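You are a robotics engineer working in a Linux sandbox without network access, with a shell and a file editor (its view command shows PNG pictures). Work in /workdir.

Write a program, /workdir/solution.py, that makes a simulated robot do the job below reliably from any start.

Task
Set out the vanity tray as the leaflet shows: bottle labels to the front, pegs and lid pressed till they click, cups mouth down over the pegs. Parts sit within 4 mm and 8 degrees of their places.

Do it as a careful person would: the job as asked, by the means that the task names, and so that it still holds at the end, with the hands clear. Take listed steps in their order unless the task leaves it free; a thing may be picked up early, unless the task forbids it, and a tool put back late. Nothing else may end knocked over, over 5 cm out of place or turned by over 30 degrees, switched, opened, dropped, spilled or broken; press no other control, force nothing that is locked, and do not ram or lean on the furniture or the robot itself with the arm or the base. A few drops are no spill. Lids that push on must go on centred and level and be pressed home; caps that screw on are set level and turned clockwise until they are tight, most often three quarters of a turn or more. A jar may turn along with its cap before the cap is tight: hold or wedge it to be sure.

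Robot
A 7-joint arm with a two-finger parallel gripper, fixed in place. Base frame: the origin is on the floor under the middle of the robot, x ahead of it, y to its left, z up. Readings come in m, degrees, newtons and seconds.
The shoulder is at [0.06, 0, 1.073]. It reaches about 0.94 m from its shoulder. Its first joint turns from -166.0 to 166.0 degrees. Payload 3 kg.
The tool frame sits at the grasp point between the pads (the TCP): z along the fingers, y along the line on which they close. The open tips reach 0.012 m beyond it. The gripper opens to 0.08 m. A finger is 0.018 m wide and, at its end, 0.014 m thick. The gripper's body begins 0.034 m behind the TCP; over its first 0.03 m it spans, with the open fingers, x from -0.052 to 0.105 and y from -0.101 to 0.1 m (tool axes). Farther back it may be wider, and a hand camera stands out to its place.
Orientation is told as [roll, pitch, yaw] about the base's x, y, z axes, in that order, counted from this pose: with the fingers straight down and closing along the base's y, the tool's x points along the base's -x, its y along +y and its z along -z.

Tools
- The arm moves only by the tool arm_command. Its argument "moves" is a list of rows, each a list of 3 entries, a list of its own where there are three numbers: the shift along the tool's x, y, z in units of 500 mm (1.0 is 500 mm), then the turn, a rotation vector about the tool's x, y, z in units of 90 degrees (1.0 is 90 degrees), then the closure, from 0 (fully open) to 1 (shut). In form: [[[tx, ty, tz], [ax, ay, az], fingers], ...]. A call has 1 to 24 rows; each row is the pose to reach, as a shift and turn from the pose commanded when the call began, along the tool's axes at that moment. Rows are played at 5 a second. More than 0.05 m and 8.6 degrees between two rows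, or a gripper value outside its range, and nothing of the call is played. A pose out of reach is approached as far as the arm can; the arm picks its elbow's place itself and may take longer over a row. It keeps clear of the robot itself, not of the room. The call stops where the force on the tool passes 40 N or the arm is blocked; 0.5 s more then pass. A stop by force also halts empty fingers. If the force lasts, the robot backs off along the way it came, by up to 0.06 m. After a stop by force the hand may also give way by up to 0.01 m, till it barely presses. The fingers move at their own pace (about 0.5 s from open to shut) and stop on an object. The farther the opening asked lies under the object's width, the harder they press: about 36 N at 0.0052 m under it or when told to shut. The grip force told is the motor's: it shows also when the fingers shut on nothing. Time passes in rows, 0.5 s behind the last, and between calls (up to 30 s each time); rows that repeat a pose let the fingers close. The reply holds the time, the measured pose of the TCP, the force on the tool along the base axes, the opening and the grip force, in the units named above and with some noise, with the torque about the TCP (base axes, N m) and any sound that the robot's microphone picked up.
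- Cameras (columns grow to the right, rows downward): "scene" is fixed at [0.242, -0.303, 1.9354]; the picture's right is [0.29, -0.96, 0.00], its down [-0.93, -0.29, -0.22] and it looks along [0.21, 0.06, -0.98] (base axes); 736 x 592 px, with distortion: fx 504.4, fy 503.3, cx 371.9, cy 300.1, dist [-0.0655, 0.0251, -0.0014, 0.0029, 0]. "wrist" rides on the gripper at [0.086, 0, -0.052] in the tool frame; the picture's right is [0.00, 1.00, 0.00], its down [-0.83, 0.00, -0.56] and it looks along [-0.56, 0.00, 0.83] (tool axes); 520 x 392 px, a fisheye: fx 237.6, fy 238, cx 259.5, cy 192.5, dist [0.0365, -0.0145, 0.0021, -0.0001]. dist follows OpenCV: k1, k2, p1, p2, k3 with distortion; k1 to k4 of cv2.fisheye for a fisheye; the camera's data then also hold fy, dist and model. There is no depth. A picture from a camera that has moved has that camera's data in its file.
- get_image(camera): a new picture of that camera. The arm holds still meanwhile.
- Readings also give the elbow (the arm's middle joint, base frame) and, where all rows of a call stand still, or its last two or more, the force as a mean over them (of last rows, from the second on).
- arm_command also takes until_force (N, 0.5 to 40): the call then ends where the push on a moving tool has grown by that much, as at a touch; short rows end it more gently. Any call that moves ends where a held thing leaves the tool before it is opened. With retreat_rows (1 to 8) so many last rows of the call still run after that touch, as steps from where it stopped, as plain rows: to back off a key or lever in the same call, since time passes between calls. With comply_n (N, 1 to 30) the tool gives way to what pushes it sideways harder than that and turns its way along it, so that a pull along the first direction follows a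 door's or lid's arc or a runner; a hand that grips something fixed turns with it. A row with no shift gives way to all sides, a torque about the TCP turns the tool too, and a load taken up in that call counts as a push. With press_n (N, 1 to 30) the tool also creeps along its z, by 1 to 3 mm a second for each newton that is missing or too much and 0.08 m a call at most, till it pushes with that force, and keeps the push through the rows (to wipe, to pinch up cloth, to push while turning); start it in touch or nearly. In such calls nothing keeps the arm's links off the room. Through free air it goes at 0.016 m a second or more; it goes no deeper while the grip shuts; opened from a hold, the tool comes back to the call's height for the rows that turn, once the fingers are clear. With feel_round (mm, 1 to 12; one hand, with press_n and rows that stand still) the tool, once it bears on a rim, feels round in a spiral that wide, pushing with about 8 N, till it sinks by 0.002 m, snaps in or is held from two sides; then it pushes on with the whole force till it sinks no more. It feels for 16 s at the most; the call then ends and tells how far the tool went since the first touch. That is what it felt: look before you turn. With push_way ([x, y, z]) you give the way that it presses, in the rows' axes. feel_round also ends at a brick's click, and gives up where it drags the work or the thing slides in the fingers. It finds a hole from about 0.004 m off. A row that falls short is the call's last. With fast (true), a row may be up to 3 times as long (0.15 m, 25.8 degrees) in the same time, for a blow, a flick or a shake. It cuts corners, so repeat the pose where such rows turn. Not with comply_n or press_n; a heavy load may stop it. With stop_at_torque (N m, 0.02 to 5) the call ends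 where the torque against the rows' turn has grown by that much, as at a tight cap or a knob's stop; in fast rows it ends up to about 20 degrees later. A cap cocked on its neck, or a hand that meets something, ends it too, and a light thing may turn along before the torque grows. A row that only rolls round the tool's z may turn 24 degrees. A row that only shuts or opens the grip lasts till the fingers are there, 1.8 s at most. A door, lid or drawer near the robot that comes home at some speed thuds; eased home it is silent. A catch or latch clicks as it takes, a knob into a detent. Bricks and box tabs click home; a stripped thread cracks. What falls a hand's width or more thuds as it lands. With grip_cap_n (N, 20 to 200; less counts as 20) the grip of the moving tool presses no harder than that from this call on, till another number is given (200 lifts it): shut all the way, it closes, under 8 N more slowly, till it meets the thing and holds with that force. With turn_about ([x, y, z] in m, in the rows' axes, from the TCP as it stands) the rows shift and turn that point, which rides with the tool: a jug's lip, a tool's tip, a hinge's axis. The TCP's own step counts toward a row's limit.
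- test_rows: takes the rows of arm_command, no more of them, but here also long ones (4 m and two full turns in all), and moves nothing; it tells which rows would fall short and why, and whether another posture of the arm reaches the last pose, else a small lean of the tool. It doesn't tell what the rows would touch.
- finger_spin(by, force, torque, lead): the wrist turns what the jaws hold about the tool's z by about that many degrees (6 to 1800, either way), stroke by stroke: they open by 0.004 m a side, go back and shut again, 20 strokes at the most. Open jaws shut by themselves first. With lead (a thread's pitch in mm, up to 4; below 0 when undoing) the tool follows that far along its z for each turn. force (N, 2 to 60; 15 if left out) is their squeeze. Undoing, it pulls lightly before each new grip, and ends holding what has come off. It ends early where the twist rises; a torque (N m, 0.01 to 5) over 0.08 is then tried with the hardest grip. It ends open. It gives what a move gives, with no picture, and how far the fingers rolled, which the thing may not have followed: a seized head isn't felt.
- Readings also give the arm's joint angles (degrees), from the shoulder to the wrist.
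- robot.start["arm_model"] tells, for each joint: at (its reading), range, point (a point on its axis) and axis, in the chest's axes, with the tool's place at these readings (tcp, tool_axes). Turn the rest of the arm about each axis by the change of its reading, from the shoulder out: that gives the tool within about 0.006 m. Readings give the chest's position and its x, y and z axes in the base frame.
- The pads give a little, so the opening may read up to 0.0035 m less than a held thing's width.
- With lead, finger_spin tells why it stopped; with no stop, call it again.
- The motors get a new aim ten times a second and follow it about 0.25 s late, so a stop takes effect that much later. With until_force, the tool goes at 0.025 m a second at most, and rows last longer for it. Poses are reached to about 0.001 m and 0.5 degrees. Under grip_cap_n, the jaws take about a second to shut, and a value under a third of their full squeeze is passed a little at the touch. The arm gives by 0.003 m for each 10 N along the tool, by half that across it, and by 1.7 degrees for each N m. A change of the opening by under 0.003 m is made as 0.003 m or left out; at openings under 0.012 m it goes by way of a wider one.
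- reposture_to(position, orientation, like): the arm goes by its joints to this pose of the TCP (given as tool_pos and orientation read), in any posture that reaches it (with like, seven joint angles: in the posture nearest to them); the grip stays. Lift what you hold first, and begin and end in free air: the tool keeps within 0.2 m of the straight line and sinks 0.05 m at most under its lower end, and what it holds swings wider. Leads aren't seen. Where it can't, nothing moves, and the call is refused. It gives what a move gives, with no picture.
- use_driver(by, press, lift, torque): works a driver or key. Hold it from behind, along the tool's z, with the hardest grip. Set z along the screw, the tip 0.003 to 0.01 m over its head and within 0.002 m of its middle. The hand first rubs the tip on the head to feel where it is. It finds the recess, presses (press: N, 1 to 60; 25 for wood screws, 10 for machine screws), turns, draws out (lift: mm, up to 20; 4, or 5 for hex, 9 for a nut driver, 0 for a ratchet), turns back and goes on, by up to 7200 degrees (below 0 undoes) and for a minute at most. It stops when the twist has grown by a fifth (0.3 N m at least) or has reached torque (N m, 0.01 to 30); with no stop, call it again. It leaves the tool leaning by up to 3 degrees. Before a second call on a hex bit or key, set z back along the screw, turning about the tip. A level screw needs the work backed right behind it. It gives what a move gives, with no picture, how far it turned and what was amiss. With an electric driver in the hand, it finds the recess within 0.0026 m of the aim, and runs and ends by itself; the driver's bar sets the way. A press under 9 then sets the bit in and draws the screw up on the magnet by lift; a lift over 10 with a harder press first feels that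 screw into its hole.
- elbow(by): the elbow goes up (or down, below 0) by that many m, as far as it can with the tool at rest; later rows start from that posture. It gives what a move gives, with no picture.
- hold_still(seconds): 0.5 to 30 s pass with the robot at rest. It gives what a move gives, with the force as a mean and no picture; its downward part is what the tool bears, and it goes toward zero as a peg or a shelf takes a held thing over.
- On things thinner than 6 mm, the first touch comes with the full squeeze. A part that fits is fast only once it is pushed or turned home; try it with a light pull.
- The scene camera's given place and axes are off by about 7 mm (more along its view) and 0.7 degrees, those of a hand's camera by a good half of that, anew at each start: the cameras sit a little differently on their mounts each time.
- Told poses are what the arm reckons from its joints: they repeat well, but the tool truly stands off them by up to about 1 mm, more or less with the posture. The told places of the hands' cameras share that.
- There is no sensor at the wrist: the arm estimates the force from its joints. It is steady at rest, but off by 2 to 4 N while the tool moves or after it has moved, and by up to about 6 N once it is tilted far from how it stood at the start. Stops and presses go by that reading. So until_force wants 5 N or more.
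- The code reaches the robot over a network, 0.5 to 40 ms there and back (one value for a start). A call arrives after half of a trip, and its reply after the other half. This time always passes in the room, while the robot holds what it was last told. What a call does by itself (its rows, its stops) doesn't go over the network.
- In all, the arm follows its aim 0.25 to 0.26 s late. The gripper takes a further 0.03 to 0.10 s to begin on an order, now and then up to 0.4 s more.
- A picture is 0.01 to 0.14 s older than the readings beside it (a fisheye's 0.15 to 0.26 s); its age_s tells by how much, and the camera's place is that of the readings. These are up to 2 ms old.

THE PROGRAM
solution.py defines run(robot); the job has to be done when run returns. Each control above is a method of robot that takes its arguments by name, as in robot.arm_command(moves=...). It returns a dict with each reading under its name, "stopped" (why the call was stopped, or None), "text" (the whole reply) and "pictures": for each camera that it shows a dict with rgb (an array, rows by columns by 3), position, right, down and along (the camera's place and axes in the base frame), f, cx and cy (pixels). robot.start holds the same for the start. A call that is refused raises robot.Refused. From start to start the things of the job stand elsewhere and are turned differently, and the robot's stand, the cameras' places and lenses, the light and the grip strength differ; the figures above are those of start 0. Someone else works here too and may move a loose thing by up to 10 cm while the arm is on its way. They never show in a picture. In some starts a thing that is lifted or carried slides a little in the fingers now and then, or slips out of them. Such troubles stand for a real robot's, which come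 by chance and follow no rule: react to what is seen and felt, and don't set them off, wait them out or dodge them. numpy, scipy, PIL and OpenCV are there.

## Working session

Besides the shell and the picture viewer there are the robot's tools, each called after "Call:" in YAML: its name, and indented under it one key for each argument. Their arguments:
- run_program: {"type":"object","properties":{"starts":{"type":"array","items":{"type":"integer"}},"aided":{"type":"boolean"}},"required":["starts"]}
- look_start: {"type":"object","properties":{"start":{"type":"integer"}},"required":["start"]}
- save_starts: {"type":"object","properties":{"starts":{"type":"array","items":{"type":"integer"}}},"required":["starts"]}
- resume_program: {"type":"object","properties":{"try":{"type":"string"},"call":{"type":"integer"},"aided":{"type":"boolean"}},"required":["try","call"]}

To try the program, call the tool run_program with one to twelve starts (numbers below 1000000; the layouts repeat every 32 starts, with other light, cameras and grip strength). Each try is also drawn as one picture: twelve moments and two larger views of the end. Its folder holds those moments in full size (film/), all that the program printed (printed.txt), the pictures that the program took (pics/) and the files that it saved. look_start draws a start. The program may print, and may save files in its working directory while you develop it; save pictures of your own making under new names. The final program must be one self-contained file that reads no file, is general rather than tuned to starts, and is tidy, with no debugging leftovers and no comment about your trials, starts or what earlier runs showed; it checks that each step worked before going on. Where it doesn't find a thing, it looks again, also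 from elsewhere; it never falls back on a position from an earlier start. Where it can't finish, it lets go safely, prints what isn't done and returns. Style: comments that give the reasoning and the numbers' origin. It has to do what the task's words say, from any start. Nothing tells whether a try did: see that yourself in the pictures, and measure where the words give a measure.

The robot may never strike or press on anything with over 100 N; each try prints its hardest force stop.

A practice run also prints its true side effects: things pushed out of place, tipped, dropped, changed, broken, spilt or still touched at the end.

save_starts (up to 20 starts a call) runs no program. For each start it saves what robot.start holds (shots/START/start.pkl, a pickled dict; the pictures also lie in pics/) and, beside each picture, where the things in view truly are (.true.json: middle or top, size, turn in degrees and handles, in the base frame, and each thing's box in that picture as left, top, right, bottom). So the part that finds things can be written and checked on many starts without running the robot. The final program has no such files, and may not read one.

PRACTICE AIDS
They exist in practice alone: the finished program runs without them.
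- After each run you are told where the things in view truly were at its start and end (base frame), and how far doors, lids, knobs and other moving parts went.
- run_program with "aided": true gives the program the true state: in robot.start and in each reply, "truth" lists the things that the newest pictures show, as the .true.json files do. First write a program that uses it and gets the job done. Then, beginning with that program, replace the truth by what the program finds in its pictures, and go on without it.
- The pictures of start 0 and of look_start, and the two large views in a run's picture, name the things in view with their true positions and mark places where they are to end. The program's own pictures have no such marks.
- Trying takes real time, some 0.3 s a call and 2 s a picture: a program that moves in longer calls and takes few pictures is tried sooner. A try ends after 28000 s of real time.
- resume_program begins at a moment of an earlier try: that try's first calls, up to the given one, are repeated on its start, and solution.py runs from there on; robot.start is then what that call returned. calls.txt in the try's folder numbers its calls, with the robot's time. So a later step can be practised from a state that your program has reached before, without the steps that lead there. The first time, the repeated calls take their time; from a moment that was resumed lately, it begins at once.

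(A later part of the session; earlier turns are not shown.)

```bash
cd /workdir; cat src/e_arm.py src/f_plan.py
```

```text
# ----------------------------------------------------------------------------------------------
# The arm
# ----------------------------------------------------------------------------------------------

FINGERS_DOWN = np.diag([-1.0, 1.0, -1.0])   # the tool's axes at orientation [0, 0, 0]
FULL_OPENING = 0.08
# The open pads' black faces on the camera's side, as measured: the middle of their tips, and their span.
PAD_TIPS, PAD_SPAN = np.array([9, 0, 8.35]) * MM, 97.4 * MM
STRETCHED = 27 * DEG    # joint 4 where upper arm and forearm are in line
SWIVEL = 0.25           # the elbow's readiness to swing aside, which it must near a straight wrist


class Trouble(Exception):
    """A step did not go as planned; whoever asked for it looks again and tries anew."""


def tool_axes(yaw, tilt=0.0, roll=0.0):
    """Fingers down, then tilted so that the hand leans to its camera's side, then turned by yaw."""
    return Rotation.from_euler("xyz", [roll, -tilt, yaw]).as_matrix() @ FINGERS_DOWN


def tool_angles(T):
    roll, pitch, yaw = Rotation.from_matrix(T[:3, :3] @ FINGERS_DOWN).as_euler("xyz")
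    return np.array([yaw, -pitch, roll])


def finger_shape(opening):
    """Both fingers in the tool frame: pads with straight backs, on links that slant outwards."""
    shape, half = Shape(), opening / MM / 2
    for side in (-1, 1):
        def section(inner, outer, z, width=18.0):
            return rectangle(width, outer - inner, z, y=side * (half + (inner + outer) / 2))
        shape.solid(section(0, 14, 12), section(0, 15, -7))
        shape.solid(section(0, 15, -7), section(12, 26, -22, 21))
        shape.solid(section(12, 26, -22, 21), section(12, 26, -34, 21))
    return shape


def hand_shape(spare=0.0):
    """The hand without its fingers in the tool frame, larger by spare (mm) on all sides."""
    def section(x0, x1, width, z):
        return rectangle(x1 - x0 + 2 * spare, width + 2 * spare, z + spare, x=(x0 + x1) / 2)
    shape = Shape()
    shape.solid(section(-21, 21, 204, -34), section(-32, 32, 204, -100))    # body
    shape.solid(section(-52, 0, 36, -45), section(-52, 0, 36, -100))        # box on its back
    shape.solid(section(66, 108, 36, -38), section(66, 108, 36, -90))       # camera
    shape.solid(section(20, 80, 24, -62), section(20, 80, 24, -100))        # its bracket
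    shape.solid(section(-45, 45, 200, -100), section(-45, 45, 200, -150))   # flange, grip, cable
    return shape.solid(circle(46 + spare, -150, sides=12), circle(46 + spare, -290, sides=12))


# What of the hand its own camera sees: the underside of the body.
PALM = Shape().solid(rectangle(46, 204, -34), rectangle(50, 204, -60))


def place_by_pads(views):
    """The camera's place in the tool frame, from how the wide open pads look to it."""
    def end_of_black(start, way):
        line = (start + np.outer(np.arange(0, 12, 0.05), way)) * MM
        grey = np.median([view.sample(view.project(transform(view.tool, line))[0]).mean(1) for view in views], 0)
        return line[gaussian_filter1d(grey, 8, order=1).argmax()]

    left, right = (end_of_black((9, 43 * side, 0), (0, side, 0))[1] for side in (-1, 1))
    tip = np.mean([end_of_black((9, 45 * side, 3), (0, 0, 1))[2] for side in (-1, 1)])
    eye = transform(inverse(views[0].tool), views[0].eye)
    return PAD_TIPS + (eye - (PAD_TIPS[0], (left + right) / 2, tip)) * PAD_SPAN / (right - left)


class Chain:
    """The arm's kinematics, for many poses at once, with the elbow up (joint 3 near zero)."""

    def __init__(self, start):
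        model, chest = start["arm_model"], np.array(start["chest position"])
        self.at = np.radians(model["at"])
        self.low, self.high = np.radians(model["range"]).T
        self.points = np.array(model["point"]) + chest
        self.axes = unit(np.array(model["axis"], float))
        self.tool = pose(np.array(model["tcp"]) + chest, np.array(model["tool_axes"]).T)
        self.shoulder = self.points[1]

    def forward(self, joints):
        """Tool positions and axes, and a point on each joint's axis with its direction."""
        R, t = np.tile(np.eye(3), (len(joints), 1, 1)), np.zeros((len(joints), 3))
        points, axes = [], []
        for point, axis, angle in zip(self.points, self.axes, (joints - self.at).T):
            points.append(R @ point + t)
            axes.append(R @ axis)
            R = R @ Rotation.from_rotvec(np.outer(angle, axis)).as_matrix()
            t = points[-1] - R @ point
        return R @ self.tool[:3, 3] + t, R @ self.tool[:3, :3], np.stack(points, 1), np.stack(axes, 1)

    def polar(self, positions):
        x, y = (positions[..., i] - self.shoulder[i] for i in (0, 1))
        return np.arctan2(y, x), np.hypot(x, y)

    def solve(self, tools):
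        """Joint angles for these tool poses, and which of them are reached with room to spare."""
        bearing = self.polar(tools[:, :3, 3])[0]
        joints = np.tile(np.radians([0, 20, 0, 110, 0, 50, 0.0]), (len(tools), 1))
        joints[:, 0] = bearing
        joints[:, 6] = bearing - np.arctan2(-tools[:, 0, 1], tools[:, 1, 1])
        miss, busy = np.zeros(len(tools)), np.arange(len(tools))
        for _ in range(40):
            position, R, points, axes = self.forward(joints[busy])
            turn = Rotation.from_matrix(tools[busy, :3, :3] @ R.transpose(0, 2, 1)).as_rotvec()
            error = np.hstack([tools[busy, :3, 3] - position, 0.3 * turn])
            miss[busy] = np.linalg.norm(error, axis=1)
            J = np.concatenate([np.cross(axes, position[:, None] - points), 0.3 * axes], 2)
            J[:, 2] *= SWIVEL
            damped = J.transpose(0, 2, 1) @ J + (2e-5 + 0.01 * miss[busy, None, None]) * np.eye(6)
            step = (J @ np.linalg.solve(damped, error[..., None]))[..., 0]
            step[:, 2] *= SWIVEL
            joints[busy] += step / np.maximum(1, np.abs(step).max(1) / 0.4)[:, None]
            joints[busy, 3] = joints[busy, 3].clip(STRETCHED + 3 * DEG, None)
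            busy = busy[miss[busy] > 0.3 * MM]
            if not len(busy):
                break
        middle = (self.low + self.high) / 2
        joints = middle + wrap(joints - middle)
        room = np.minimum(joints - self.low, self.high - joints)
        return joints, (miss < 0.5 * MM) & (room.min(1) > 4 * DEG) & (room[:, 6] > 10 * DEG)

    def wrist_points(self, joints):
        """Points on the underside of the wrist housing and the forearm, taken as a row of balls."""
        _, _, points, axes = self.forward(joints)
        ball = np.vstack([circle(np.cos(a), -np.sin(a), sides=n)
                          for a, n in ((0, 12), (0.6, 10), (1.1, 6), (np.pi / 2, 1))])
        # How far back along the forearm, how far to its side, and the radius (m).
        balls = [(0, -0.01, 0.054), (0, 0.04, 0.056), (0, 0.085, 0.056), (0.06, 0.09, 0.045),
                 (0.13, 0.07, 0.045), (0.2, 0.02, 0.06), (0.27, 0, 0.062)]
        return np.concatenate([(points[:, 5] - back * axes[:, 4] + side * axes[:, 5])[:, None]
                               + radius * ball for back, side, radius in balls], 1)


class Arm:
    """Moves the tool through poses given in the base frame, and takes the hand's pictures."""

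    def __init__(self, robot):
        self.robot = robot
        self.chain = Chain(robot.start)
        self.state = robot.start
        self.opening = self.width       # what the fingers are asked for with the next rows
        self.clicked = False
        told = robot.start["pictures"]["wrist"]
        axes = Rotation.from_matrix(np.transpose([told["right"], told["down"], told["along"]]))
        self.mount = inverse(self.tool) @ pose(told["position"], axes.as_matrix())

    @property
    def tool(self):
        roll, pitch, yaw = np.radians(self.state["orientation"])
        return pose(self.state["tool_pos"], tool_axes(yaw, -pitch, roll))

    @property
    def joints(self):
        return np.radians(self.state["joint angles"])

    @property
    def width(self):
        return self.state["width"]

    @property
    def alarmed(self):
        """Whether the last call ended because the fingers felt nothing between them any more."""
        return "left the tool" in (self.state["stopped"] or "")

    def look(self):
        # The camera's told pose and the tool's disagree by a millimetre or two. It is the tool
        # that has to get somewhere, so the camera's pose is reckoned from the tool's.
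        picture = self.robot.get_image(camera="wrist")["pictures"]["wrist"]
        return View(picture, self.tool, self.mount, self.width)

    def command(self, rows, **options):
        self.state = self.robot.arm_command(
            moves=[[list(map(float, row[:3] / 0.5)), list(map(float, row[3:] / (90 * DEG))),
                    float(np.clip(1 - self.opening / FULL_OPENING, 0, 1))] for row in rows], **options)
        self.clicked |= any(sound in str(self.state.get("heard")) for sound in ("snap", "click"))

    def follow(self, poses, stride=0.045, **options):
        """Goes straight from pose to pose; tells whether it got to the last one unstopped."""
        path, last = [], self.tool
        for T in poses:
            distance, angle = gap(last, T)
            count = int(max(distance / stride, angle / (8.1 * DEG))) + 1
            turn = Rotation.from_matrix(last[:3, :3].T @ T[:3, :3]).as_rotvec()
            path += [pose(last[:3, 3] + share * (T[:3, 3] - last[:3, 3]),
                          last[:3, :3] @ rotation(share * turn))
                     for share in np.arange(1, count + 1) / count]
            last = T
        path.append(last)   # a still row, so that the next picture, which is old, shows no motion
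        for first in range(0, len(path), 24):
            # Rows count from the commanded pose. Counting them from the measured one instead
            # also takes out what the last move fell short by.
            steps = [inverse(self.tool) @ T for T in path[first:first + 24]]
            self.command([np.append(T[:3, 3], Rotation.from_matrix(T[:3, :3]).as_rotvec())
                          for T in steps], **options)
            distance, angle = gap(self.tool, path[first:first + 24][-1])
            if self.state["stopped"] or distance > 8 * MM or angle > 3 * DEG:
                return False
        return True

    def set_opening(self, opening, **options):
        self.opening = opening
        self.command([np.zeros(6)] * 2, **options)

    def rest(self, seconds):
        self.state = self.robot.hold_still(seconds=seconds)

    def drifted(self):
        """The posture that the plans assume here, if the arm has drifted far from it."""
        joints, reached = self.chain.solve(self.tool[None])
        return joints[0] if reached[0] and np.abs(joints[0] - self.joints).max() > 20 * DEG else None

    def raise_elbow(self):
        """Mends the posture with the tool at rest."""
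        if abs(self.joints[2]) > 15 * DEG and self.drifted() is not None:
            try:
                self.state = self.robot.elbow(by=0.3)
            except self.robot.Refused:
                pass    # it is as high as it gets

    def tidy_posture(self):
        """Mends the posture by way of the joints, which takes free air all round."""
        joints = self.drifted()
        if joints is not None:
            try:
                self.state = self.robot.reposture_to(
                    position=self.state["tool_pos"], orientation=self.state["orientation"],
                    like=np.degrees(joints).tolist())
            except self.robot.Refused:
                pass    # the posture that it has reaches this pose as well


# ----------------------------------------------------------------------------------------------
# Keeping clear of things
# ----------------------------------------------------------------------------------------------

HAND_SKIN = hand_shape(spare=3).skin(9 * MM)
FINGER_SKIN = finger_shape(2 * MM).skin(4 * MM)


def gripper_skin(opening):
    spread = np.sign(FINGER_SKIN) * [0, opening / 2 - MM, 0]
    return np.vstack([HAND_SKIN, FINGER_SKIN + spread])


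class Terrain:
    """The height of whatever stands on the counter. The hand only ever goes up and down between
    things, so a pose is free, with the whole way down to it, if the hand stays over this surface."""

    CELL = 2 * MM
    ORIGIN = np.array([-0.4, -1.2])
    MARGINS = (2, 4, 8, 14, 24)     # mm to the side

    def __init__(self, things, floor):
        self.height = np.full((900, 1200), floor, np.float32)
        for shape, T in things:
            corners = transform(T, shape.corners())
            (i0, j0), (i1, j1) = self.cells(corners.min(0) - 2 * MM), self.cells(corners.max(0) + 4 * MM)
            i, j = np.mgrid[i0:i1, j0:j1]
            top = corners[:, 2].max() + 0.01
            sky = np.stack([i * self.CELL + self.ORIGIN[0], j * self.CELL + self.ORIGIN[1],
                            np.full(i.shape, top)], -1).reshape(-1, 3)
            drop = shape.entry(transform(inverse(T), sky), transform(inverse(T), sky - UP), 0.5 * MM)
            self.height[i0:i1, j0:j1] = np.maximum(self.height[i0:i1, j0:j1], top - drop.reshape(i.shape))
        self.widened = {}

    def cells(self, points):
        index = np.rint((points[..., :2] - self.ORIGIN) / self.CELL).astype(int)
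        return index[..., 0].clip(0, 899), index[..., 1].clip(0, 1199)

    def headroom(self, points, margin):
        """For each set of points: how far it is above everything within margin (mm) of it."""
        if margin not in self.widened:
            disc = cv2.getStructuringElement(cv2.MORPH_ELLIPSE, (margin + 1, margin + 1))
            self.widened[margin] = cv2.dilate(self.height, disc)
        return (points[..., 2] - self.widened[margin][self.cells(points)]).min(-1)

    def margin(self, points):
        """For each set of points: the widest of the margins (mm) that it keeps, or 0."""
        kept, free = np.zeros(len(points)), np.arange(len(points))
        for margin in self.MARGINS:
            free = free[self.headroom(points[free], margin) > 0.5 * MM]
            kept[free] = margin
        return kept


def carried(tools, points):
    """Points of the tool frame, for each of many tool poses."""
    return points @ tools[:, :3, :3].transpose(0, 2, 1) + tools[:, None, :3, 3]


def plan_route(chain, terrain, start, joints, goal, skin, lowest=0.0):
    """Tool poses from start to goal that keep the skin points over everything, or None.

    The tool swings round the shoulder, so that the first joint does most of the work. Where that
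    is out of reach, it is first drawn in to where the arm is most nimble, and turned there."""
    end_joints, reached = chain.solve(goal[None])
    if not reached[0]:
        return None
    a, b = (np.array([*chain.polar(T[:3, 3]), T[2, 3], *tool_angles(T)]) for T in (start, goal))
    # Of the two ways round, take the one that the last joint's range allows.
    turn = (b[0] - a[0]) - (end_joints[0, 6] - joints[6])
    b[3] = a[3] + turn + wrap(b[3] - a[3] - turn)
    for radius in (None, 0.62, 0.5, 0.7):
        stations = [a, b]
        if radius:
            stations[1:1] = [np.array([s[0], radius, *s[2:]]) for s in (a, b)]
        course = [a]
        for p, q in zip(stations, stations[1:]):
            length = np.hypot((q[0] - p[0]) * max(p[1], q[1]), q[1] - p[1])
            rows = int(max(length / 0.043, np.linalg.norm(q[3:] - p[3:]) / (7.8 * DEG))) + 1
            course += list(np.linspace(p, q, 3 * rows + 1)[1:])     # three checks to a row
        tools = np.array([pose([chain.shoulder[0] + r * np.cos(bearing),
                                chain.shoulder[1] + r * np.sin(bearing), z], tool_axes(*angles))
                          for bearing, r, z, *angles in course])
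        short = 0.025 - terrain.headroom(carried(tools, skin), 24)
        for _ in range(3):
            need = np.maximum(tools[:, 2, 3] + short, max(min(a[2], b[2]), lowest))
            need[[0, -1]] = np.maximum(need[[0, -1]], [a[2], b[2]])
            need = cv2.dilate(need[None], np.ones((1, 7)))[0]
            # Up once and down once, and no higher than it takes.
            tools[:, 2, 3] = np.minimum(np.maximum.accumulate(need),
                                        np.maximum.accumulate(need[::-1])[::-1])
            way, reached = chain.solve(tools)
            short = np.maximum(0.01 - terrain.headroom(chain.wrist_points(way), 14), 0)
            if short.max() < MM:
                break
        if reached[3:].all() and short.max() < MM and np.abs(np.diff(way[3:, 6])).max(initial=0) < 1:
            # The arm lags behind its rows; it waits a row at either corner, so as not to cut it.
            return [tools[0], *tools[::3], tools[-1], goal]
    return None


# ----------------------------------------------------------------------------------------------
# Choosing grips
# ----------------------------------------------------------------------------------------------

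@dataclass(eq=False)
class Grip:
    tool: np.ndarray    # in the part's frame
    hold: Hold
    cost: float

    @property
    def opening(self):
        return (self.hold.width + 2 * self.hold.spare) * MM


@cache
def grips_of(kind):
    grips = []
    for hold in kind.holds:
        for tilt in np.radians(hold.tilts):
            # The tips end 12 mm beyond the TCP and are 18 mm wide.
            z = hold.tips + 12 * np.cos(tilt) + 9 * abs(np.sin(tilt))
            for off in {0, -hold.slack, hold.slack}:
                grips += [Grip(upright(hold.x * MM, 0, z * MM, yaw * DEG) @ pose((off * MM, 0, 0), tool_axes(0, tilt)),
                               hold, hold.cost + abs(tilt / (18 * DEG)) ** 1.5 + 2 * bool(off))
                          for yaw in hold.yaws]
    return grips


@dataclass
class Move:
    """One carry: into the part's seat, or else aside."""
    cost: float
    thing: Thing = None
    grip: Grip = None
    place: Place = None


NO_MOVE = Move(np.inf)


class Planner:
    """Weighs the ways in which one part can be taken and set down. A cost of 1 is about as bad as
    a hand tilted by 18 degrees or passing within 8 mm of something."""

    CROWDING = {24: 0, 14: 0.3, 8: 1, 4: 2.5, 2: 6, 0: np.inf}  # the cost of each margin (mm)

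    def __init__(self, chain, world, thing, ignore=()):
        self.chain, self.world, self.thing = chain, world, thing
        self.terrain = world.terrain(thing, *ignore)
        self.grips = [grip for grip in grips_of(thing.kind) if grip not in thing.failed]
        self.seats = [seat.pose for seat in world.seats(thing)]

    def costs(self, grips, poses):
        """How awkward each grip is with the part at each pose; inf where it can't be done."""
        costs = np.full((len(grips), len(poses)), np.inf)
        tools = (np.array(poses) @ np.reshape([grip.tool for grip in grips], (-1, 1, 4, 4))).reshape(-1, 4, 4)
        openings = np.repeat([grip.opening for grip in grips], len(poses))
        for opening in set(openings):
            # Round parts bring the hand to the same pose in many ways.
            index = np.flatnonzero(openings == opening)
            _, first, same = np.unique(tools[index].round(4) + 0.0, axis=0,
                                       return_index=True, return_inverse=True)
            batches = np.array_split(tools[index[first]], len(first) // 200 + 1)
            costs.flat[index] = np.concatenate([self.tool_costs(b, opening) for b in batches])[same.ravel()]
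        return costs

    def tool_costs(self, tools, opening):
        margins = self.terrain.margin(carried(tools, gripper_skin(opening)))
        costs = np.array([self.CROWDING[margin] for margin in margins], float)
        free = np.flatnonzero(np.isfinite(costs))
        if len(free):
            joints, reached = self.chain.solve(tools[free])
            wrist = self.chain.wrist_points(joints)
            costs[free[~reached | (self.terrain.headroom(wrist, 8) < 4 * MM)]] = np.inf
            # Corrections need room in the joints: mind a nearly stretched or tightly folded elbow.
            elbow = joints[:, 3] / DEG
            costs[free] += (np.maximum(0, 52 - elbow) / 9) ** 2 + np.maximum(0, elbow - 150) / 4
        return costs

    def own_costs(self, T):
        """Each grip's own cost; inf if with the part at T the hand would meet the part itself."""
        itself = Terrain([(self.thing.kind.shape, T)], 0)
        return np.array([grip.cost if itself.headroom(transform(T @ grip.tool, gripper_skin(grip.opening)), 2) > 0
                         else np.inf for grip in self.grips])

    @cached_property
    def taking(self):
        return self.costs(self.grips, [self.thing.pose])[:, 0] + self.own_costs(self.thing.pose)

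    @cached_property
    def seating(self):
        costs = np.full((len(self.grips), len(self.seats)), np.inf)
        final = np.flatnonzero([grip.hold.final for grip in self.grips])
        costs[final] = self.costs([self.grips[i] for i in final], self.seats)
        return costs

    def load(self, grip):
        """The skin of the hand with the part in it."""
        part = transform(inverse(grip.tool), self.thing.kind.shape.skin(7 * MM))
        return np.vstack([gripper_skin(grip.opening), part])

    def cheapest(self, costs, grips, goals):
        """Of a table of costs by grip and goal, the least one for which there is a way, too."""
        for i, j in np.stack(np.unravel_index(costs.argsort(None, kind="stable")[:12], costs.shape), 1):
            start, goal = self.thing.pose @ grips[i].tool, goals[j] @ grips[i].tool
            if np.isfinite(costs[i, j]) and plan_route(self.chain, self.terrain, start, self.chain.solve(start[None])[0][0],
                                                       goal, self.load(grips[i])):
                return costs[i, j], grips[i], j
        return np.inf, None, 0

    def direct(self):
        cost, grip, j = self.cheapest(self.taking[:, None] + self.seating, self.grips, self.seats)
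        return Move(cost, self.thing, grip, self.world.seats(self.thing)[j])

    def aside(self, places):
        """To one of these places, turned so that the part can be seated from there."""
        if not self.thing.kind.stands or not len(places):
            return NO_MOVE
        spots = [upright(*place, self.world.counter, yaw) for place in places for yaw in np.arange(12) * 30 * DEG]
        onward = self.seating.min(1) + self.own_costs(spots[0])
        first, second = self.taking.argsort()[:8], onward.argsort()[:8]
        # If the seat is hemmed in for now, any turn will do.
        later = np.minimum((self.costs([self.grips[i] for i in second], spots) + onward[second, None]).min(0), 20)
        grips = [self.grips[i] for i in first]
        cost, grip, j = self.cheapest(self.taking[first, None] + self.costs(grips, spots) + later, grips, spots)
        return Move(cost, self.thing, grip, Place(spots[j]))

    def free_places(self, shun=()):
        """Roomy places within easy reach, where the counter is sure to be: amid the things as found."""
        size = np.linalg.norm(self.thing.kind.shape.corners()[:, :2], axis=1).max()
        places = np.mgrid[-0.2:1:0.015, -1:1:0.015].reshape(2, -1).T
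        places = places[self.world.extent.find_simplex(places) >= 0]
        low, tall = (cv2.distanceTransform((self.terrain.height < self.world.counter + height).astype(np.uint8),
                                           cv2.DIST_L2, 3)[self.terrain.cells(places)] * Terrain.CELL
                     for height in (2 * MM, 40 * MM))
        merit = np.minimum(tall, 0.12) - 0.5 * np.maximum(np.abs(self.chain.polar(places)[1] - 0.57) - 0.1, 0)
        for point in shun:
            merit -= np.maximum(0.22 - np.linalg.norm(places - point[:2], axis=1), 0)
        merit[low < size + 12 * MM] = -np.inf
        chosen = []
        while len(chosen) < 4 and np.isfinite(merit.max()):
            chosen.append(places[merit.argmax()])
            merit[np.linalg.norm(places - chosen[-1], axis=1) < 0.09] = -np.inf
        return chosen

    def ease(self):
        return self.taking.min() + self.seating.min()


def next_move(chain, world, thing):
    """The next carry on the way to having this part seated: straight there if that is easy enough,
    else to a place where it can be taken anew, or else of another part that is in the way."""
    planner = Planner(chain, world, thing)
    move = planner.direct()
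    if move.cost < 8:
        return move
    if np.isfinite(planner.ease()):
        aside = planner.aside(planner.free_places())
        move = aside if aside.cost + 4 < move.cost else move
    if move.cost < 14:
        return move
    ends = [thing.pose[:3, 3], planner.seats[0][:3, 3]]
    loose = [other for other in world.things.values() if other is not thing and other.seat
             and other.pose is not None and not other.seated and other.kind.stands]
    # Imagine all loose parts gone, then put back those that do no harm, the farthest first.
    loose.sort(key=lambda other: -np.linalg.norm(other.pose[:3, 3] - ends, axis=1).min())
    limit = Planner(chain, world, thing, loose).ease() + 3
    for other in list(loose) if planner.ease() > limit else []:
        rest = [each for each in loose if each is not other]
        if Planner(chain, world, thing, rest).ease() <= limit:
            loose = rest
    for other in reversed(loose) if planner.ease() > limit else []:
        clearing = Planner(chain, world, other)
        cleared = clearing.aside(clearing.free_places(shun=ends))
        if np.isfinite(cleared.cost):
            return cleared
    return move
```

```bash
cd /workdir; wc src/g_job.py; sed -n 1,330p src/g_job.py
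```

```text
  493  2959 25798 src/g_job.py


# ----------------------------------------------------------------------------------------------
# The job
# ----------------------------------------------------------------------------------------------

@dataclass
class Load:
    """The part in the fingers."""
    thing: Thing
    grip: Grip
    pose: np.ndarray    # in the tool frame
    width: float        # the opening that was read once it was gripped
    origin: Place
    taken_at: np.ndarray

    def skin(self):
        return transform(self.pose, self.thing.kind.shape.skin(7 * MM))

    def as_seen(self, step=np.zeros(6)):
        """Its pose in the tool frame after a slide. A cup is also pressed oval between the pads."""
        squash = (self.width / MM + 1) / self.grip.hold.width if self.thing.kind.dent else 1
        return stepped(step) @ np.diag([1, squash, 1, 1]) @ self.pose


class Job:
    def __init__(self, robot):
        self.arm = Arm(robot)
        self.world = World()
        self.load = None
        self.astray = []        # things that are not where they were thought to be
        self.cleared = []       # things that only seemed so, for the way the hand looked at them

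    # Getting about ---------------------------------------------------------------------------

    def check_load(self, look=False):
        """Raises trouble if the fingers have lost their load."""
        arm, load = self.arm, self.load
        if load is None:
            return
        if load.thing.kind.dent:    # so light a grip hardly shows in the readings
            there = not (look or arm.alarmed) or self.gauge([arm.look()]) > 0.35
        else:
            there = arm.width > 0.6 * load.width and arm.state["gripper_force"] > 5
        if not there:
            # It has fallen to the counter, or on to what stands there, somewhere under the hand.
            T = arm.tool @ load.pose
            self.world.put(load.thing, upright(*T[:2, 3], self.world.counter, yaw_of(T)))
            self.load = self.world.carried = None
            self.astray.append(load.thing)
            raise Trouble(f"the {load.thing.name} slipped out of the fingers")

    def move(self, poses, **options):
        arm = self.arm
        for _ in range(3):
            arrived = arm.follow(poses, **options)
            self.check_load()
            if arrived:
                return
            if arm.state["stopped"] and not arm.alarmed:
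                break
            poses = poses[np.argmin([gap(arm.tool, T)[0] for T in poses]):]
        raise Trouble(f"the arm did not get there ({arm.state['stopped'] or 'out of reach'})")

    def route(self, goal):
        """A way to the goal. A load is carried low, so as not to fall far. The empty hand goes high
        if it can, over things that someone may have moved meanwhile."""
        arm, terrain = self.arm, self.world.terrain()
        skin = gripper_skin(max(arm.width, arm.opening))
        if self.load:
            return plan_route(arm.chain, terrain, arm.tool, arm.joints, goal, np.vstack([skin, self.load.skin()]))
        return (plan_route(arm.chain, terrain, arm.tool, arm.joints, goal, skin, goal[2, 3])
                or plan_route(arm.chain, terrain, arm.tool, arm.joints, goal, skin))

    def travel(self, goal):
        route = self.route(goal)
        if route is None:
            raise Trouble("there is no way to get there")
        self.move(route)

    def fly(self, position, yaw, tilt):
        """Takes a picture from high over everything; yaw counts from the bearing."""
        arm = self.arm
        bearing, radius = arm.chain.polar(np.array(position))
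        for radius in np.clip(radius, 0.40, 0.74) + np.array([0, -0.05, 0.05, -0.1, 0.1, -0.16]):
            place = arm.chain.shoulder[:2] + radius * np.array([np.cos(bearing), np.sin(bearing)])
            route = self.route(pose([*place, position[2]], tool_axes(bearing + yaw * DEG, tilt * DEG)))
            if route:
                arm.follow(route)
                arm.tidy_posture()
                break
        return arm.look()

    def lower(self, poses, force=6):
        """Goes gently through these poses till it touches; tells how far it stopped short."""
        arm = self.arm
        for _ in range(5):
            before = arm.tool
            arrived = arm.follow(poses, stride=4 * MM, until_force=force)
            self.check_load()
            # The force reading jumps by some newtons as the arm sets off, so a stop is a touch
            # only if a second try gets no farther.
            if arrived or gap(before, arm.tool)[0] < 0.8 * MM:
                break
            poses = poses[-1:]
        return arm.tool[2, 3] - poses[-1][2, 3]

    # Surveying -------------------------------------------------------------------------------

    def find_tray(self):
        self.arm.follow([shifted(self.arm.tool, (1.12 - self.arm.tool[2, 3]) * UP)])
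        tray = self.world.tray
        for bearing in np.radians([20, -20, 55, -55, 0]):
            out = np.array([np.cos(bearing), np.sin(bearing)])
            view = self.fly((*(self.arm.chain.shoulder[:2] + 0.52 * out), 1.14), 0, -10)
            search = Search([view], upright(*0.5 * out, COUNTER, bearing), (1.0, 1.2), 5 * MM)
            for T in search.candidates(tray, 3):
                T, fit = fit_pose(TRAY.shape, T, [view], [0.01, 0.01, 0.01, 0.01, 0.01, 0.05], (5, 3, 2))
                if fit.support > 0.6 and fit.count > 250:
                    tray.pose = upright(*T[:2, 3], COUNTER, yaw_of(T))
                    return view
        raise Trouble("the tray is nowhere to be seen")

    def calibrate(self, views, doubt):
        """Finds how the hand camera really sits, and the tray, from pictures taken all round it.
        The camera is turned about the pads, and shifted by about doubt at most."""
        def placing(step):
            mount = pose(PAD_TIPS) @ stepped(step) @ pose(-PAD_TIPS) @ self.arm.mount
            return [(view, view.tool @ mount, nudged(start, step[6:])) for view in views]

        start = self.world.tray.pose
        sigma = [doubt] * 3 + [0.5 * DEG] * 3 + [0.01, 0.01, 2 * MM, 0, 0, 2 * DEG]     # the tray lies flat
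        fit = fit_edges(TRAY.shape, placing, sigma, (12, 9, 6, 4, 3, 2, 2))
        for view, camera, tray in placing(fit.step):
            view.camera = camera
        self.arm.mount = inverse(view.tool) @ camera
        self.world.tray.pose, self.world.counter = tray, tray[2, 3]
        note("calibrated", round(fit.support, 3), 1000 * (place_by_pads(views) - self.arm.mount[:3, 3]))

    def sweep(self, turn=0, height=0.34):
        """Pictures of the counter all round the tray."""
        stations = [(0.44, 0, 175, -22), (0.22, 0.02, 175, -22), (-0.2, 0.1, 175, -22), (-0.42, 0.08, 175, -22),
                    (-0.44, -0.12, 0, -15), (-0.22, -0.16, 0, -15), (0.2, -0.16, 0, -15), (0.44, -0.14, 0, -15)]
        return [self.fly(transform(self.world.tray.pose, (x, y, height)), yaw + turn, tilt)
                for x, y, yaw, tilt in stations]

    def survey(self):
        world = self.world
        views = [self.find_tray()]
        over = transform(world.tray.pose, (0, -0.04, 0.29))
        views += [self.fly(over, yaw, tilt) for yaw, tilt in ((-85, 0), (0, 18), (0, -25), (90, 0), (175, 0))]
        self.calibrate(views, 5 * MM)
        # From afar a shift of the camera looks much like a turn; the pads, close by, tell them apart.
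        self.arm.mount[:3, 3] = place_by_pads(views)
        self.calibrate(views, 0)
        views += self.sweep()
        world.take_stock(views)
        if len(world.standing()) < len(world.things):
            world.take_stock(views + self.sweep(turn=-80, height=0.31))
        world.extent = Delaunay([thing.pose[:2, 3] for thing in world.standing()])

    def seek(self, thing):
        """Looks for a thing that is not where it was: near there from several sides, then all over."""
        world, views = self.world, []
        for yaw in (0, 180, 90, -90) if thing.pose is not None else ():
            views.append(self.fly((*thing.pose[:2, 3], world.counter + 0.29), yaw, -22))
            if len(views) > 1 and world.relocate(thing, views):
                return True
        last, thing.pose, thing.label, thing.host = thing.pose, None, 0, None
        world.take_stock(views + self.sweep(turn=-40, height=0.31))
        if thing.pose is None:
            thing.pose = last   # whatever is there now stays an obstacle
            return False
        return True

    # Taking ----------------------------------------------------------------------------------

    def over(self, thing, tool, room=0.018):
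        """The tool raised till all of the hand is so far over the thing's top."""
        top = transform(thing.pose, thing.kind.shape.corners())[:, 2].max()
        lowest = transform(tool, gripper_skin(self.arm.opening))[:, 2].min()
        return shifted(tool, max(top + room - lowest, 0.02) * UP)

    def approach(self, move):
        """Comes down over the part; tells whether all is still as the move was planned for."""
        thing, world, arm, planned = move.thing, self.world, self.arm, move.thing.pose
        arm.opening = move.grip.opening
        hover = self.over(thing, planned @ move.grip.tool)
        high = shifted(hover, max(world.counter + 0.24 - hover[2, 3], 0.03) * UP)
        views = []
        if self.route(high):
            self.travel(high)
            arm.raise_elbow()
            views.append(arm.look())
            loose = [other for other in world.standing(*self.cleared) if not other.seated]
            self.astray += world.missing(loose, views[0])
            if self.astray:
                return False
        self.travel(hover)
        views.append(arm.look())
        doubt = 3 * MM
        if thing.kind is SIGN and thing.host:   # edge on it shows little; its slot tells more
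            T, rating = world.refine(thing.host, thing.host.pose, views)
            note(f"  holder {rating:.2f}", 1000 * (T[:3, 3] - thing.host.pose[:3, 3]))
            if rating > FOUND:
                world.put(thing.host, T)
                doubt = 0.2 * MM
        T, rating = world.refine(thing, thing.pose, views, doubt)
        note(f"  hover {rating:.2f}", 1000 * (T[:3, 3] - planned[:3, 3]), round(wrap(yaw_of(T) - yaw_of(planned)) / DEG, 1))
        if len(thing.kind.alike) > 1:
            turned, better = world.best(thing, [T @ upright(0, 0, 0, turn * DEG) for turn in thing.kind.alike[1:]], views)
            note(f"  alike {better:.2f}", round(gap(turned, T)[1] / DEG))
            if better > rating + 0.04:
                T, rating = turned, better
        if rating < FOUND:
            self.astray.append(thing)
            return False
        world.put(thing, T)
        if thing.kind is BOTTLE:
            face_label(thing, views, world.obstacles(thing))
        distance, angle = gap(planned, thing.pose)
        return distance < 4 * MM and angle < 9 * DEG

    def take(self, move):
        thing, arm, grip, kind = move.thing, self.arm, move.grip, move.thing.kind
        tool = thing.pose @ grip.tool
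        self.move([shifted(tool, (arm.tool[2, 3] - tool[2, 3]) * UP)])
        if self.lower([tool], force=8) > 3 * MM:
            raise Trouble("the hand met something on its way down")
        if kind.dent:
            # The fingers overshoot on a soft wall and come back; the wall takes a second to follow.
            for _ in range(2):
                arm.set_opening((grip.hold.width - kind.dent) * MM)
                arm.rest(1)
        else:
            arm.set_opening(0, grip_cap_n=kind.squeeze)
            # The pads give, and so the opening reads up to 3.5 mm under the width.
            if not max(grip.hold.width - 5, 1) < arm.width / MM < grip.hold.width + 3:
                raise Trouble(f"the fingers did not close on the {thing.name}")
        origin = Place(thing.pose) if thing.host is None else Place(inverse(thing.host.pose) @ thing.pose, thing.host, 0.03)
        # The pads have centred and squared it. Along them it is off by what the hand was off.
        miss = inverse(arm.tool) @ tool
        held = stepped([miss[0, 3], 0, miss[2, 3], 0, miss[0, 2], 0]) @ inverse(grip.tool)
        self.load = load = Load(thing, grip, held, arm.width, origin, arm.tool)
        self.world.carried, thing.host, thing.seated = thing, None, False
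        # Closing has pushed it a little. It still stands as level and as high as before.
        view = arm.look()
        seen = view.tool @ load.as_seen()
        sigma = [MM, MM, 0.3 * MM, 0.3 * DEG, 0.3 * DEG, (2 if kind is DISPENSER else 0.2) * DEG]
        # A wide search would take one face of the thin sign for the other.
        T, fit = fit_pose(kind.shape, seen, [view], sigma, (2, 2, 2) if kind is SIGN else (5, 3, 2, 2), self.world.obstacles())
        note(f"  closed w{arm.width * 1000:.1f} f{arm.state['gripper_force']} s{fit.support:.2f} n{fit.count}", 1000 * fit.step[:3], fit.step[3:] / DEG)
        load.pose = inverse(view.tool) @ T @ inverse(seen) @ view.tool @ load.pose

    def gauge(self, views):
        """Finds whether the part has slid in the fingers, and how a bottle's label faces in them.

        The rims of pockets behind the part can pass for its own edges. But they shift from one
        picture to the next, and a slide is believed only if it explains all pictures much better."""
        load = self.load

        def attempt(start, sigma, reaches):
            def placing(step):
                return [(view, view.camera, view.tool @ load.as_seen(start + step)) for view in views]
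            fit = fit_edges(load.thing.kind.shape, placing, sigma, reaches, self.world.obstacles())
            return fit.support, start + fit.step

        # Between flat pads it can sink, and turn about the line between them; else they only give.
        tight, loose = np.array([[0.7, 0.3, 0.3, 0.3, 0.5, 0.3], [1.5, 0.5, 2, 2, 1.5, 1.5]]) * np.repeat([MM, DEG], 3)
        down = -views[0].tool[2, :3]
        options = [(0, *attempt(np.zeros(6), tight, (3, 2, 2)))]
        for turn in (0, -6, 6):
            options += [(0.14 if turn else 0.08, *attempt(np.array([*(sink * MM * down), 0, turn * DEG, 0]), loose, (5, 3, 2, 2)))
                        for sink in ((0, 8, 16) if turn else range(0, 24, 4))]
        doubt, support, step = max(options, key=lambda option: option[1] - option[0])
        top = max(options, key=lambda option: option[1])
        note(f"  gauge {options[0][1]:.2f}", 1000 * options[0][2][[0, 2]], (options[0][2][4:5] / DEG), "SLID" if doubt else "best", f"{top[1]:.2f}", 1000 * top[2][:3], top[2][3:] / DEG, _n())
        load.pose = stepped(step) @ load.pose
        if load.thing.kind is BOTTLE:
            misfit = sum(label_misfit(load.thing, view.tool @ load.pose, view, fine=True) for view in views)
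            load.pose = load.pose @ upright(0, 0, 0, ROUND_ABOUT[least(misfit)])
            note("  label", round(wrap(ROUND_ABOUT[least(misfit)]) / DEG))
        for view in views:
            view.own.append((load.thing.kind.shape, view.tool @ load.pose))
        return support

    # Setting down ----------------------------------------------------------------------------

    def aim(self, place):
        """The tool's pose that has the part at the place."""
        return place.pose @ inverse(self.load.pose)

    def clear_of(self, tool, room):
        """The tool raised till the part that it holds is so far over all that is under it."""
        headroom = self.world.terrain().headroom(transform(tool, self.load.skin()), 2)
        return shifted(tool, (room - headroom) * UP)

    def feel_foot(self, place):
        """Finds by touch how far the sign has slid, since edge on it hardly shows against the tray."""
        arm, load = self.arm, self.load
        beside = self.clear_of(shifted(self.aim(place), 0.012 * place.pose[:3, 1]), 0)
        self.move([shifted(beside, 0.018 * UP)])
        sunk = self.lower([shifted(beside, -0.016 * UP)]) - 0.016
        note("  felt", 1000 * sunk)
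        if abs(sunk) > 2.5 * MM:
            load.pose = inverse(arm.tool) @ shifted(arm.tool @ load.pose, -sunk * UP)
        self.move([shifted(arm.tool, 0.005 * UP)])

    def line_up(self, place):
        """Looks at the part and its place from two heights over it, and corrects for both."""
        arm, world, views = self.arm, self.world, []
        for room in (0.04, 0.018):
            self.move([self.clear_of(self.aim(place), room)], stride=0.02)
            views.append(arm.look())
        if self.load.thing.kind is SIGN:
            self.feel_foot(place)
        elif self.gauge(views) < 0.35:
            self.check_load(look=True)
        if place.host:
            T, rating = world.refine(place.host, place.host.pose, views, 1.5 * MM)
            note(f"  host {rating:.2f}", 1000 * (T[:3, 3] - place.host.pose[:3, 3]))
            world.put(place.host, T)
        hand = carried(self.aim(place)[None], gripper_skin(self.load.grip.opening))
        if not world.terrain().margin(hand)[0]:
            raise Trouble("held as it is now, it leaves the hand no room")

    def insert(self, place, offset):
        """Lowers the part at its place, off by so much; tells whether it went all the way in."""
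        arm, load = self.arm, self.load
```

```bash
cd /workdir; sed -n 331,800p src/g_job.py; cat src/z_run.py dev/hook.py
```

```text
        def miss():
            return place.pose[:3, 3] + offset - (arm.tool @ load.pose)[:3, 3]

        start = shifted(self.aim(place), offset + (place.depth + 4 * MM) * UP)
        self.move([shifted(start, max(arm.tool[2, 3] - start[2, 3], 0) * UP), start], stride=0.012)
        for _ in range(2):      # the joints stick, so a move ends up to a millimetre off
            if np.linalg.norm(miss()[:2]) > 0.4 * MM:
                self.move([shifted(arm.tool, miss() + (place.depth + 3 * MM) * UP)])
        before = miss()
        arm.clicked = False
        self.lower([shifted(arm.tool, miss() - 3 * MM * UP)])
        note("  lowered", 1000 * before[:2], 1000 * miss(), "of", place.depth * 1000, arm.state["ft_force"], _n())
        if not (load.thing.clicks and place.host and place.host.name == load.thing.seat[0]):
            return -miss()[2] < 3 * MM
        if not arm.clicked:
            # The arm gives by some millimetres for each 10 N, so it is sent well past the seat.
            arm.follow([shifted(arm.tool, -0.024 * UP)], stride=1.1 * MM, until_force=25)
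            note("  pressed", arm.clicked, 1000 * miss(), arm.state["ft_force"])
        return arm.clicked

    def prop(self):
        """Leans the sign on the back wall of its slot; tells its pose there.

        Upright on its thin foot it tips at the least jolt, by the 10 degrees that the slot allows."""
        arm, load = self.arm, self.load
        rim = pose((0, 0, load.thing.depth * MM))
        leaning = arm.tool @ load.pose @ rim @ stepped([0, 1.8 * MM, 0, -2 * DEG, 0, 0]) @ inverse(rim)
        tool = leaning @ inverse(load.pose)
        self.move([shifted(arm.tool, 2 * MM * UP), shifted(tool, 2 * MM * UP)], stride=2 * MM)
        self.lower([shifted(tool, -2 * MM * UP)])
        return leaning

    def release(self, T):
        """Lets go of the part, which is now at T, and lifts the hand off it."""
        load, arm = self.load, self.arm
        self.world.put(load.thing, T)
        self.load = self.world.carried = None
        arm.set_opening(load.grip.opening)
        self.move([self.over(load.thing, arm.tool)], stride=0.012)

    def set_down(self, place):
        thing, arm = self.load.thing, self.arm
        self.travel(self.clear_of(self.aim(place), 0.04))
        arm.raise_elbow()
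        # The pockets leave about 1 mm of play. If the part lands on a rim twice, try all round.
        offsets = np.vstack([np.zeros((2, 3)), circle(1.4, 0, sides=6)[[0, 3, 1, 4, 2, 5]], circle(2.6, 0, sides=8)]) * MM
        for count, offset in enumerate(offsets @ place.pose[:3, :3].T if place.host else offsets[:1]):
            if count in (0, 1, 8) or thing.clicks:  # a press beside the hole shifts it in the fingers
                self.line_up(place)
            if self.insert(place, offset):
                break
            self.move([shifted(arm.tool, max(0.006, self.aim(place)[2, 3] + place.depth + 4 * MM - arm.tool[2, 3]) * UP)], stride=0.012)
        else:
            raise Trouble(f"the {thing.name} does not go in")
        self.release(self.prop() if thing.kind is SIGN else place.pose)
        thing.host, thing.label = place.host, 1e3 * np.abs(wrap(ROUND_ABOUT))
        self.confirm(thing, place)

    def confirm(self, thing, place):
        """Looks whether the part has stayed as it was set; if it seems not, from other sides too."""
        world, views = self.world, [self.arm.look()]
        for yaw in (90, -90, None):
            T, rating = world.refine(thing, thing.pose, views, 1.5 * MM)
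            askew, rival = world.best(thing, caught(thing.kind, place), views, 1.5 * MM)
            note(f"  after {rating:.2f} rival {rival:.2f}", 1000 * (T[:3, 3] - place.pose[:3, 3]), round(gap(T, place.pose)[1] / DEG, 1))
            if rating > max(rival, FOUND) or yaw is None:
                break
            views.append(self.fly(place.pose[:3, 3] + 0.25 * UP, yaw, -22))
        world.put(thing, T if rating >= rival else askew)
        thing.seated = max(rating, rival) > GONE and world.in_seat(thing)
        if max(rating, rival) <= GONE:
            self.astray.append(thing)

    def recover(self):
        """After trouble: sets down what is still in the fingers, and lifts the hand clear."""
        arm = self.arm
        if self.load:
            load = self.load
            # Back where it was; on the counter, so turned that the hand is as it was when it took it.
            back = upright(*load.origin.pose[:3, 3], yaw_of(load.taken_at @ load.pose))
            try:
                self.set_down(load.origin if load.origin.host else Place(back))
            except Trouble as trouble:
                print(f"While putting the {load.thing.name} back: {trouble}.")
        if self.load:
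            self.lower([shifted(arm.tool, (self.world.counter - (arm.tool @ self.load.pose)[2, 3]) * UP)])
            self.astray.append(self.load.thing)
            self.release(arm.tool @ self.load.pose)
        arm.set_opening(min(max(arm.opening, arm.width + 8 * MM), FULL_OPENING))
        arm.follow([shifted(arm.tool, max(self.world.counter + 0.22 - arm.tool[2, 3], 0) * UP)], stride=0.02)

    # The whole -------------------------------------------------------------------------------

    def round_up(self):
        """Finds the things that have gone astray, holders first, since their contents go with them.
        Tells which of them were not found."""
        astray, self.astray, lost = self.astray, [], []
        for thing in self.world.things.values():
            if thing in astray or any(other.host is thing and not other.seated for other in astray):
                before = thing.pose
                if not self.seek(thing):
                    lost.append(thing)
                if before is not None and gap(before, thing.pose)[0] < 4 * MM:
                    self.cleared.append(thing)
                thing.seated = bool(thing.seat) and thing not in lost and self.world.in_seat(thing)
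        return lost

    def see_to(self, thing):
        """Gets one part into its seat."""
        troubles = 0
        for _ in range(16):
            move = NO_MOVE
            try:
                if thing.pose is None:
                    self.astray.append(thing)
                if thing in self.round_up():
                    print(f"The {thing.name} is nowhere to be seen.")
                    note("TROUBLE lost", thing.name)
                    return
                if thing.seated:
                    return
                move = next_move(self.arm.chain, self.world, thing)
                if move.grip is None:
                    print(f"There is no way to take the {thing.name} and set it in.")
                    note("TROUBLE no way", thing.name)
                    return
                note(move.thing.name, "seat" if move.place.host else "ASIDE", "cost %.1f" % move.cost, "w", move.grip.hold.width, (tool_angles(move.grip.tool)[:2] / DEG).round(), "call", _n())
                if self.approach(move):
                    self.take(move)
                    self.set_down(move.place)
            except Trouble as trouble:
                print(f"{thing.name}: {trouble}.")
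                note("TROUBLE", trouble, _n())
                self.recover()
                if move.grip:
                    move.thing.failed += (move.grip,)
                troubles += 1
                if troubles == 5:
                    return

    def inspect(self):
        """Looks the tray over; what does not show in its seat any more is sought."""
        world = self.world
        for x in (-0.13, 0.13):
            view = self.fly(transform(world.tray.pose, (x, -0.03, 0.27)), 0, -5)
            self.astray += world.missing([thing for thing in world.standing() if thing.seated], view)
        self.round_up()

    def work(self):
        """Goes through the leaflet, and once more for whatever is left; tells what is not done."""
        self.survey()
        things = self.world.things
        parts = [thing for thing in things.values() if thing.seat]
        for _ in range(2):
            for part in parts:
                needed = things[part.covers or part.seat[0]]
                if not part.seated and (needed.seated or needed is self.world.tray):
                    part.failed = ()
                    self.see_to(part)
            self.inspect()
            if all(part.seated for part in parts):
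                break
        print("Not done:", [part.name for part in parts if not part.seated])


def run(robot):
    Job(robot).work()


# ---- development logging (never in the final file)
import pickle as _pickle, traceback as _tb, base64 as _b64
_LOG = {"pics": [], "calls": [], "states": {}}
_STATE = None
_ONLY = []
#STATE
_TN={'caddy':'amenity caddy','dispenser':'hand wash dispenser','yellow carton':'shower cap carton','pink carton':'cotton bud carton','teal kit':'teal dental kit','orange kit':'orange dental kit','soap':'lavender soap','shampoo':'shampoo miniature','shower gel':'shower gel miniature','body lotion':'body lotion miniature','left cup':'rinse cup','right cup':'rinse cup','dish':'china soap dish','conditioner':'conditioner miniature','jar':'cotton pad jar','comb':'comb carton','sign':'welcome sign','left peg':'cup peg','right peg':'cup peg','lid':'wooden jar lid'}
_BASE = _STATE["call"] if _STATE else 0
def _n(): return _BASE + len(_LOG["calls"])
class _Spy:
    def __init__(s, r): s.r = r; s.start = _STATE["start"] if _STATE else r.start; s.Refused = r.Refused
    def __getattr__(s, n):
        def call(**kw):
            if len(_LOG["calls"]) > 1300 or sum(x.startswith("TROUBLE") for x in _NOTES) > 7: raise SystemError("dev guard")
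            out = getattr(s.r, n)(**kw)
            j = _JOB[0]
            if n == "get_image":
                _LOG["pics"].append(dict(width=j.arm.width, tool=j.arm.tool, truth=out.get("truth"), call=_n() + 1, camera=kw["camera"],
                    poses={k: t.pose for k, t in j.world.things.items()}, holding=j.load and j.load.thing.name, held=j.load and j.load.pose))
            _LOG["calls"].append((n, kw, {k: v for k, v in out.items() if k not in ("pictures", "truth")}))
            if out.get("heard"): note("   HEARD", out["heard"], "call", _n())
            if out.get("stopped") and "as much as was asked" not in out["stopped"] and "bears again" not in out["stopped"]: note("   STOPPED", out["stopped"][:70], "call", _n())
            return out
        return call
_JOB = []
_init = Job.__init__
def _init2(self, robot):
    _JOB.append(self); _init(self, robot)
    if _STATE:
        self.arm.state, self.arm.opening, self.arm.mount = _STATE["arm"]
        self.world.counter = _STATE["counter"]; self.world.extent = Delaunay(_STATE["extent"])
        for k, (p, host, seated, label) in _STATE["things"].items():
            t = self.world.things[k]; t.pose, t.host, t.seated, t.label = p, host and self.world.things[host], seated, label
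        self.survey = lambda: None
Job.__init__ = _init2
_see = Job.see_to
def _see2(self, thing):
    if not thing.seated:
        w, a = self.world, self.arm
        st = {k: v for k, v in a.robot.start.items() if k not in ("pictures", "truth")}
        st["pictures"] = {"wrist": {k: v for k, v in a.robot.start["pictures"]["wrist"].items() if k != "rgb"}}
        _LOG["states"].setdefault(thing.name, dict(call=_n(), start=st, arm=({k: v for k, v in a.state.items() if k not in ("pictures", "truth")}, a.opening, a.mount),
            counter=w.counter, extent=w.extent.points, things={k: (t.pose, t.host and t.host.name, t.seated, t.label) for k, t in w.things.items()}))
    if _ONLY and thing.name not in _ONLY: return
    _see(self, thing)
Job.see_to = _see2
_run = run
def run(robot):
    np.set_printoptions(precision=1, suppress=True, linewidth=200)
    try:
        _run(_Spy(robot))
    except Exception:
        print(_tb.format_exc()); raise
    finally:
        j = _JOB[0]
        _LOG.update(base=_BASE, mount=j.arm.mount, tray=j.world.tray.pose, counter=j.world.counter, start={k: v for k, v in j.arm.robot.start.items() if k != "pictures"},
                    end={k: (t.pose, t.seated) for k, t in j.world.things.items()})
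        _pickle.dump(_LOG, open("log.pkl", "wb"))

_NOTES = []
def note(*w):
    _NOTES.append(" ".join(str(x) for x in w)); open("notes.txt", "w").write("\n".join(_NOTES) + "\n")
```

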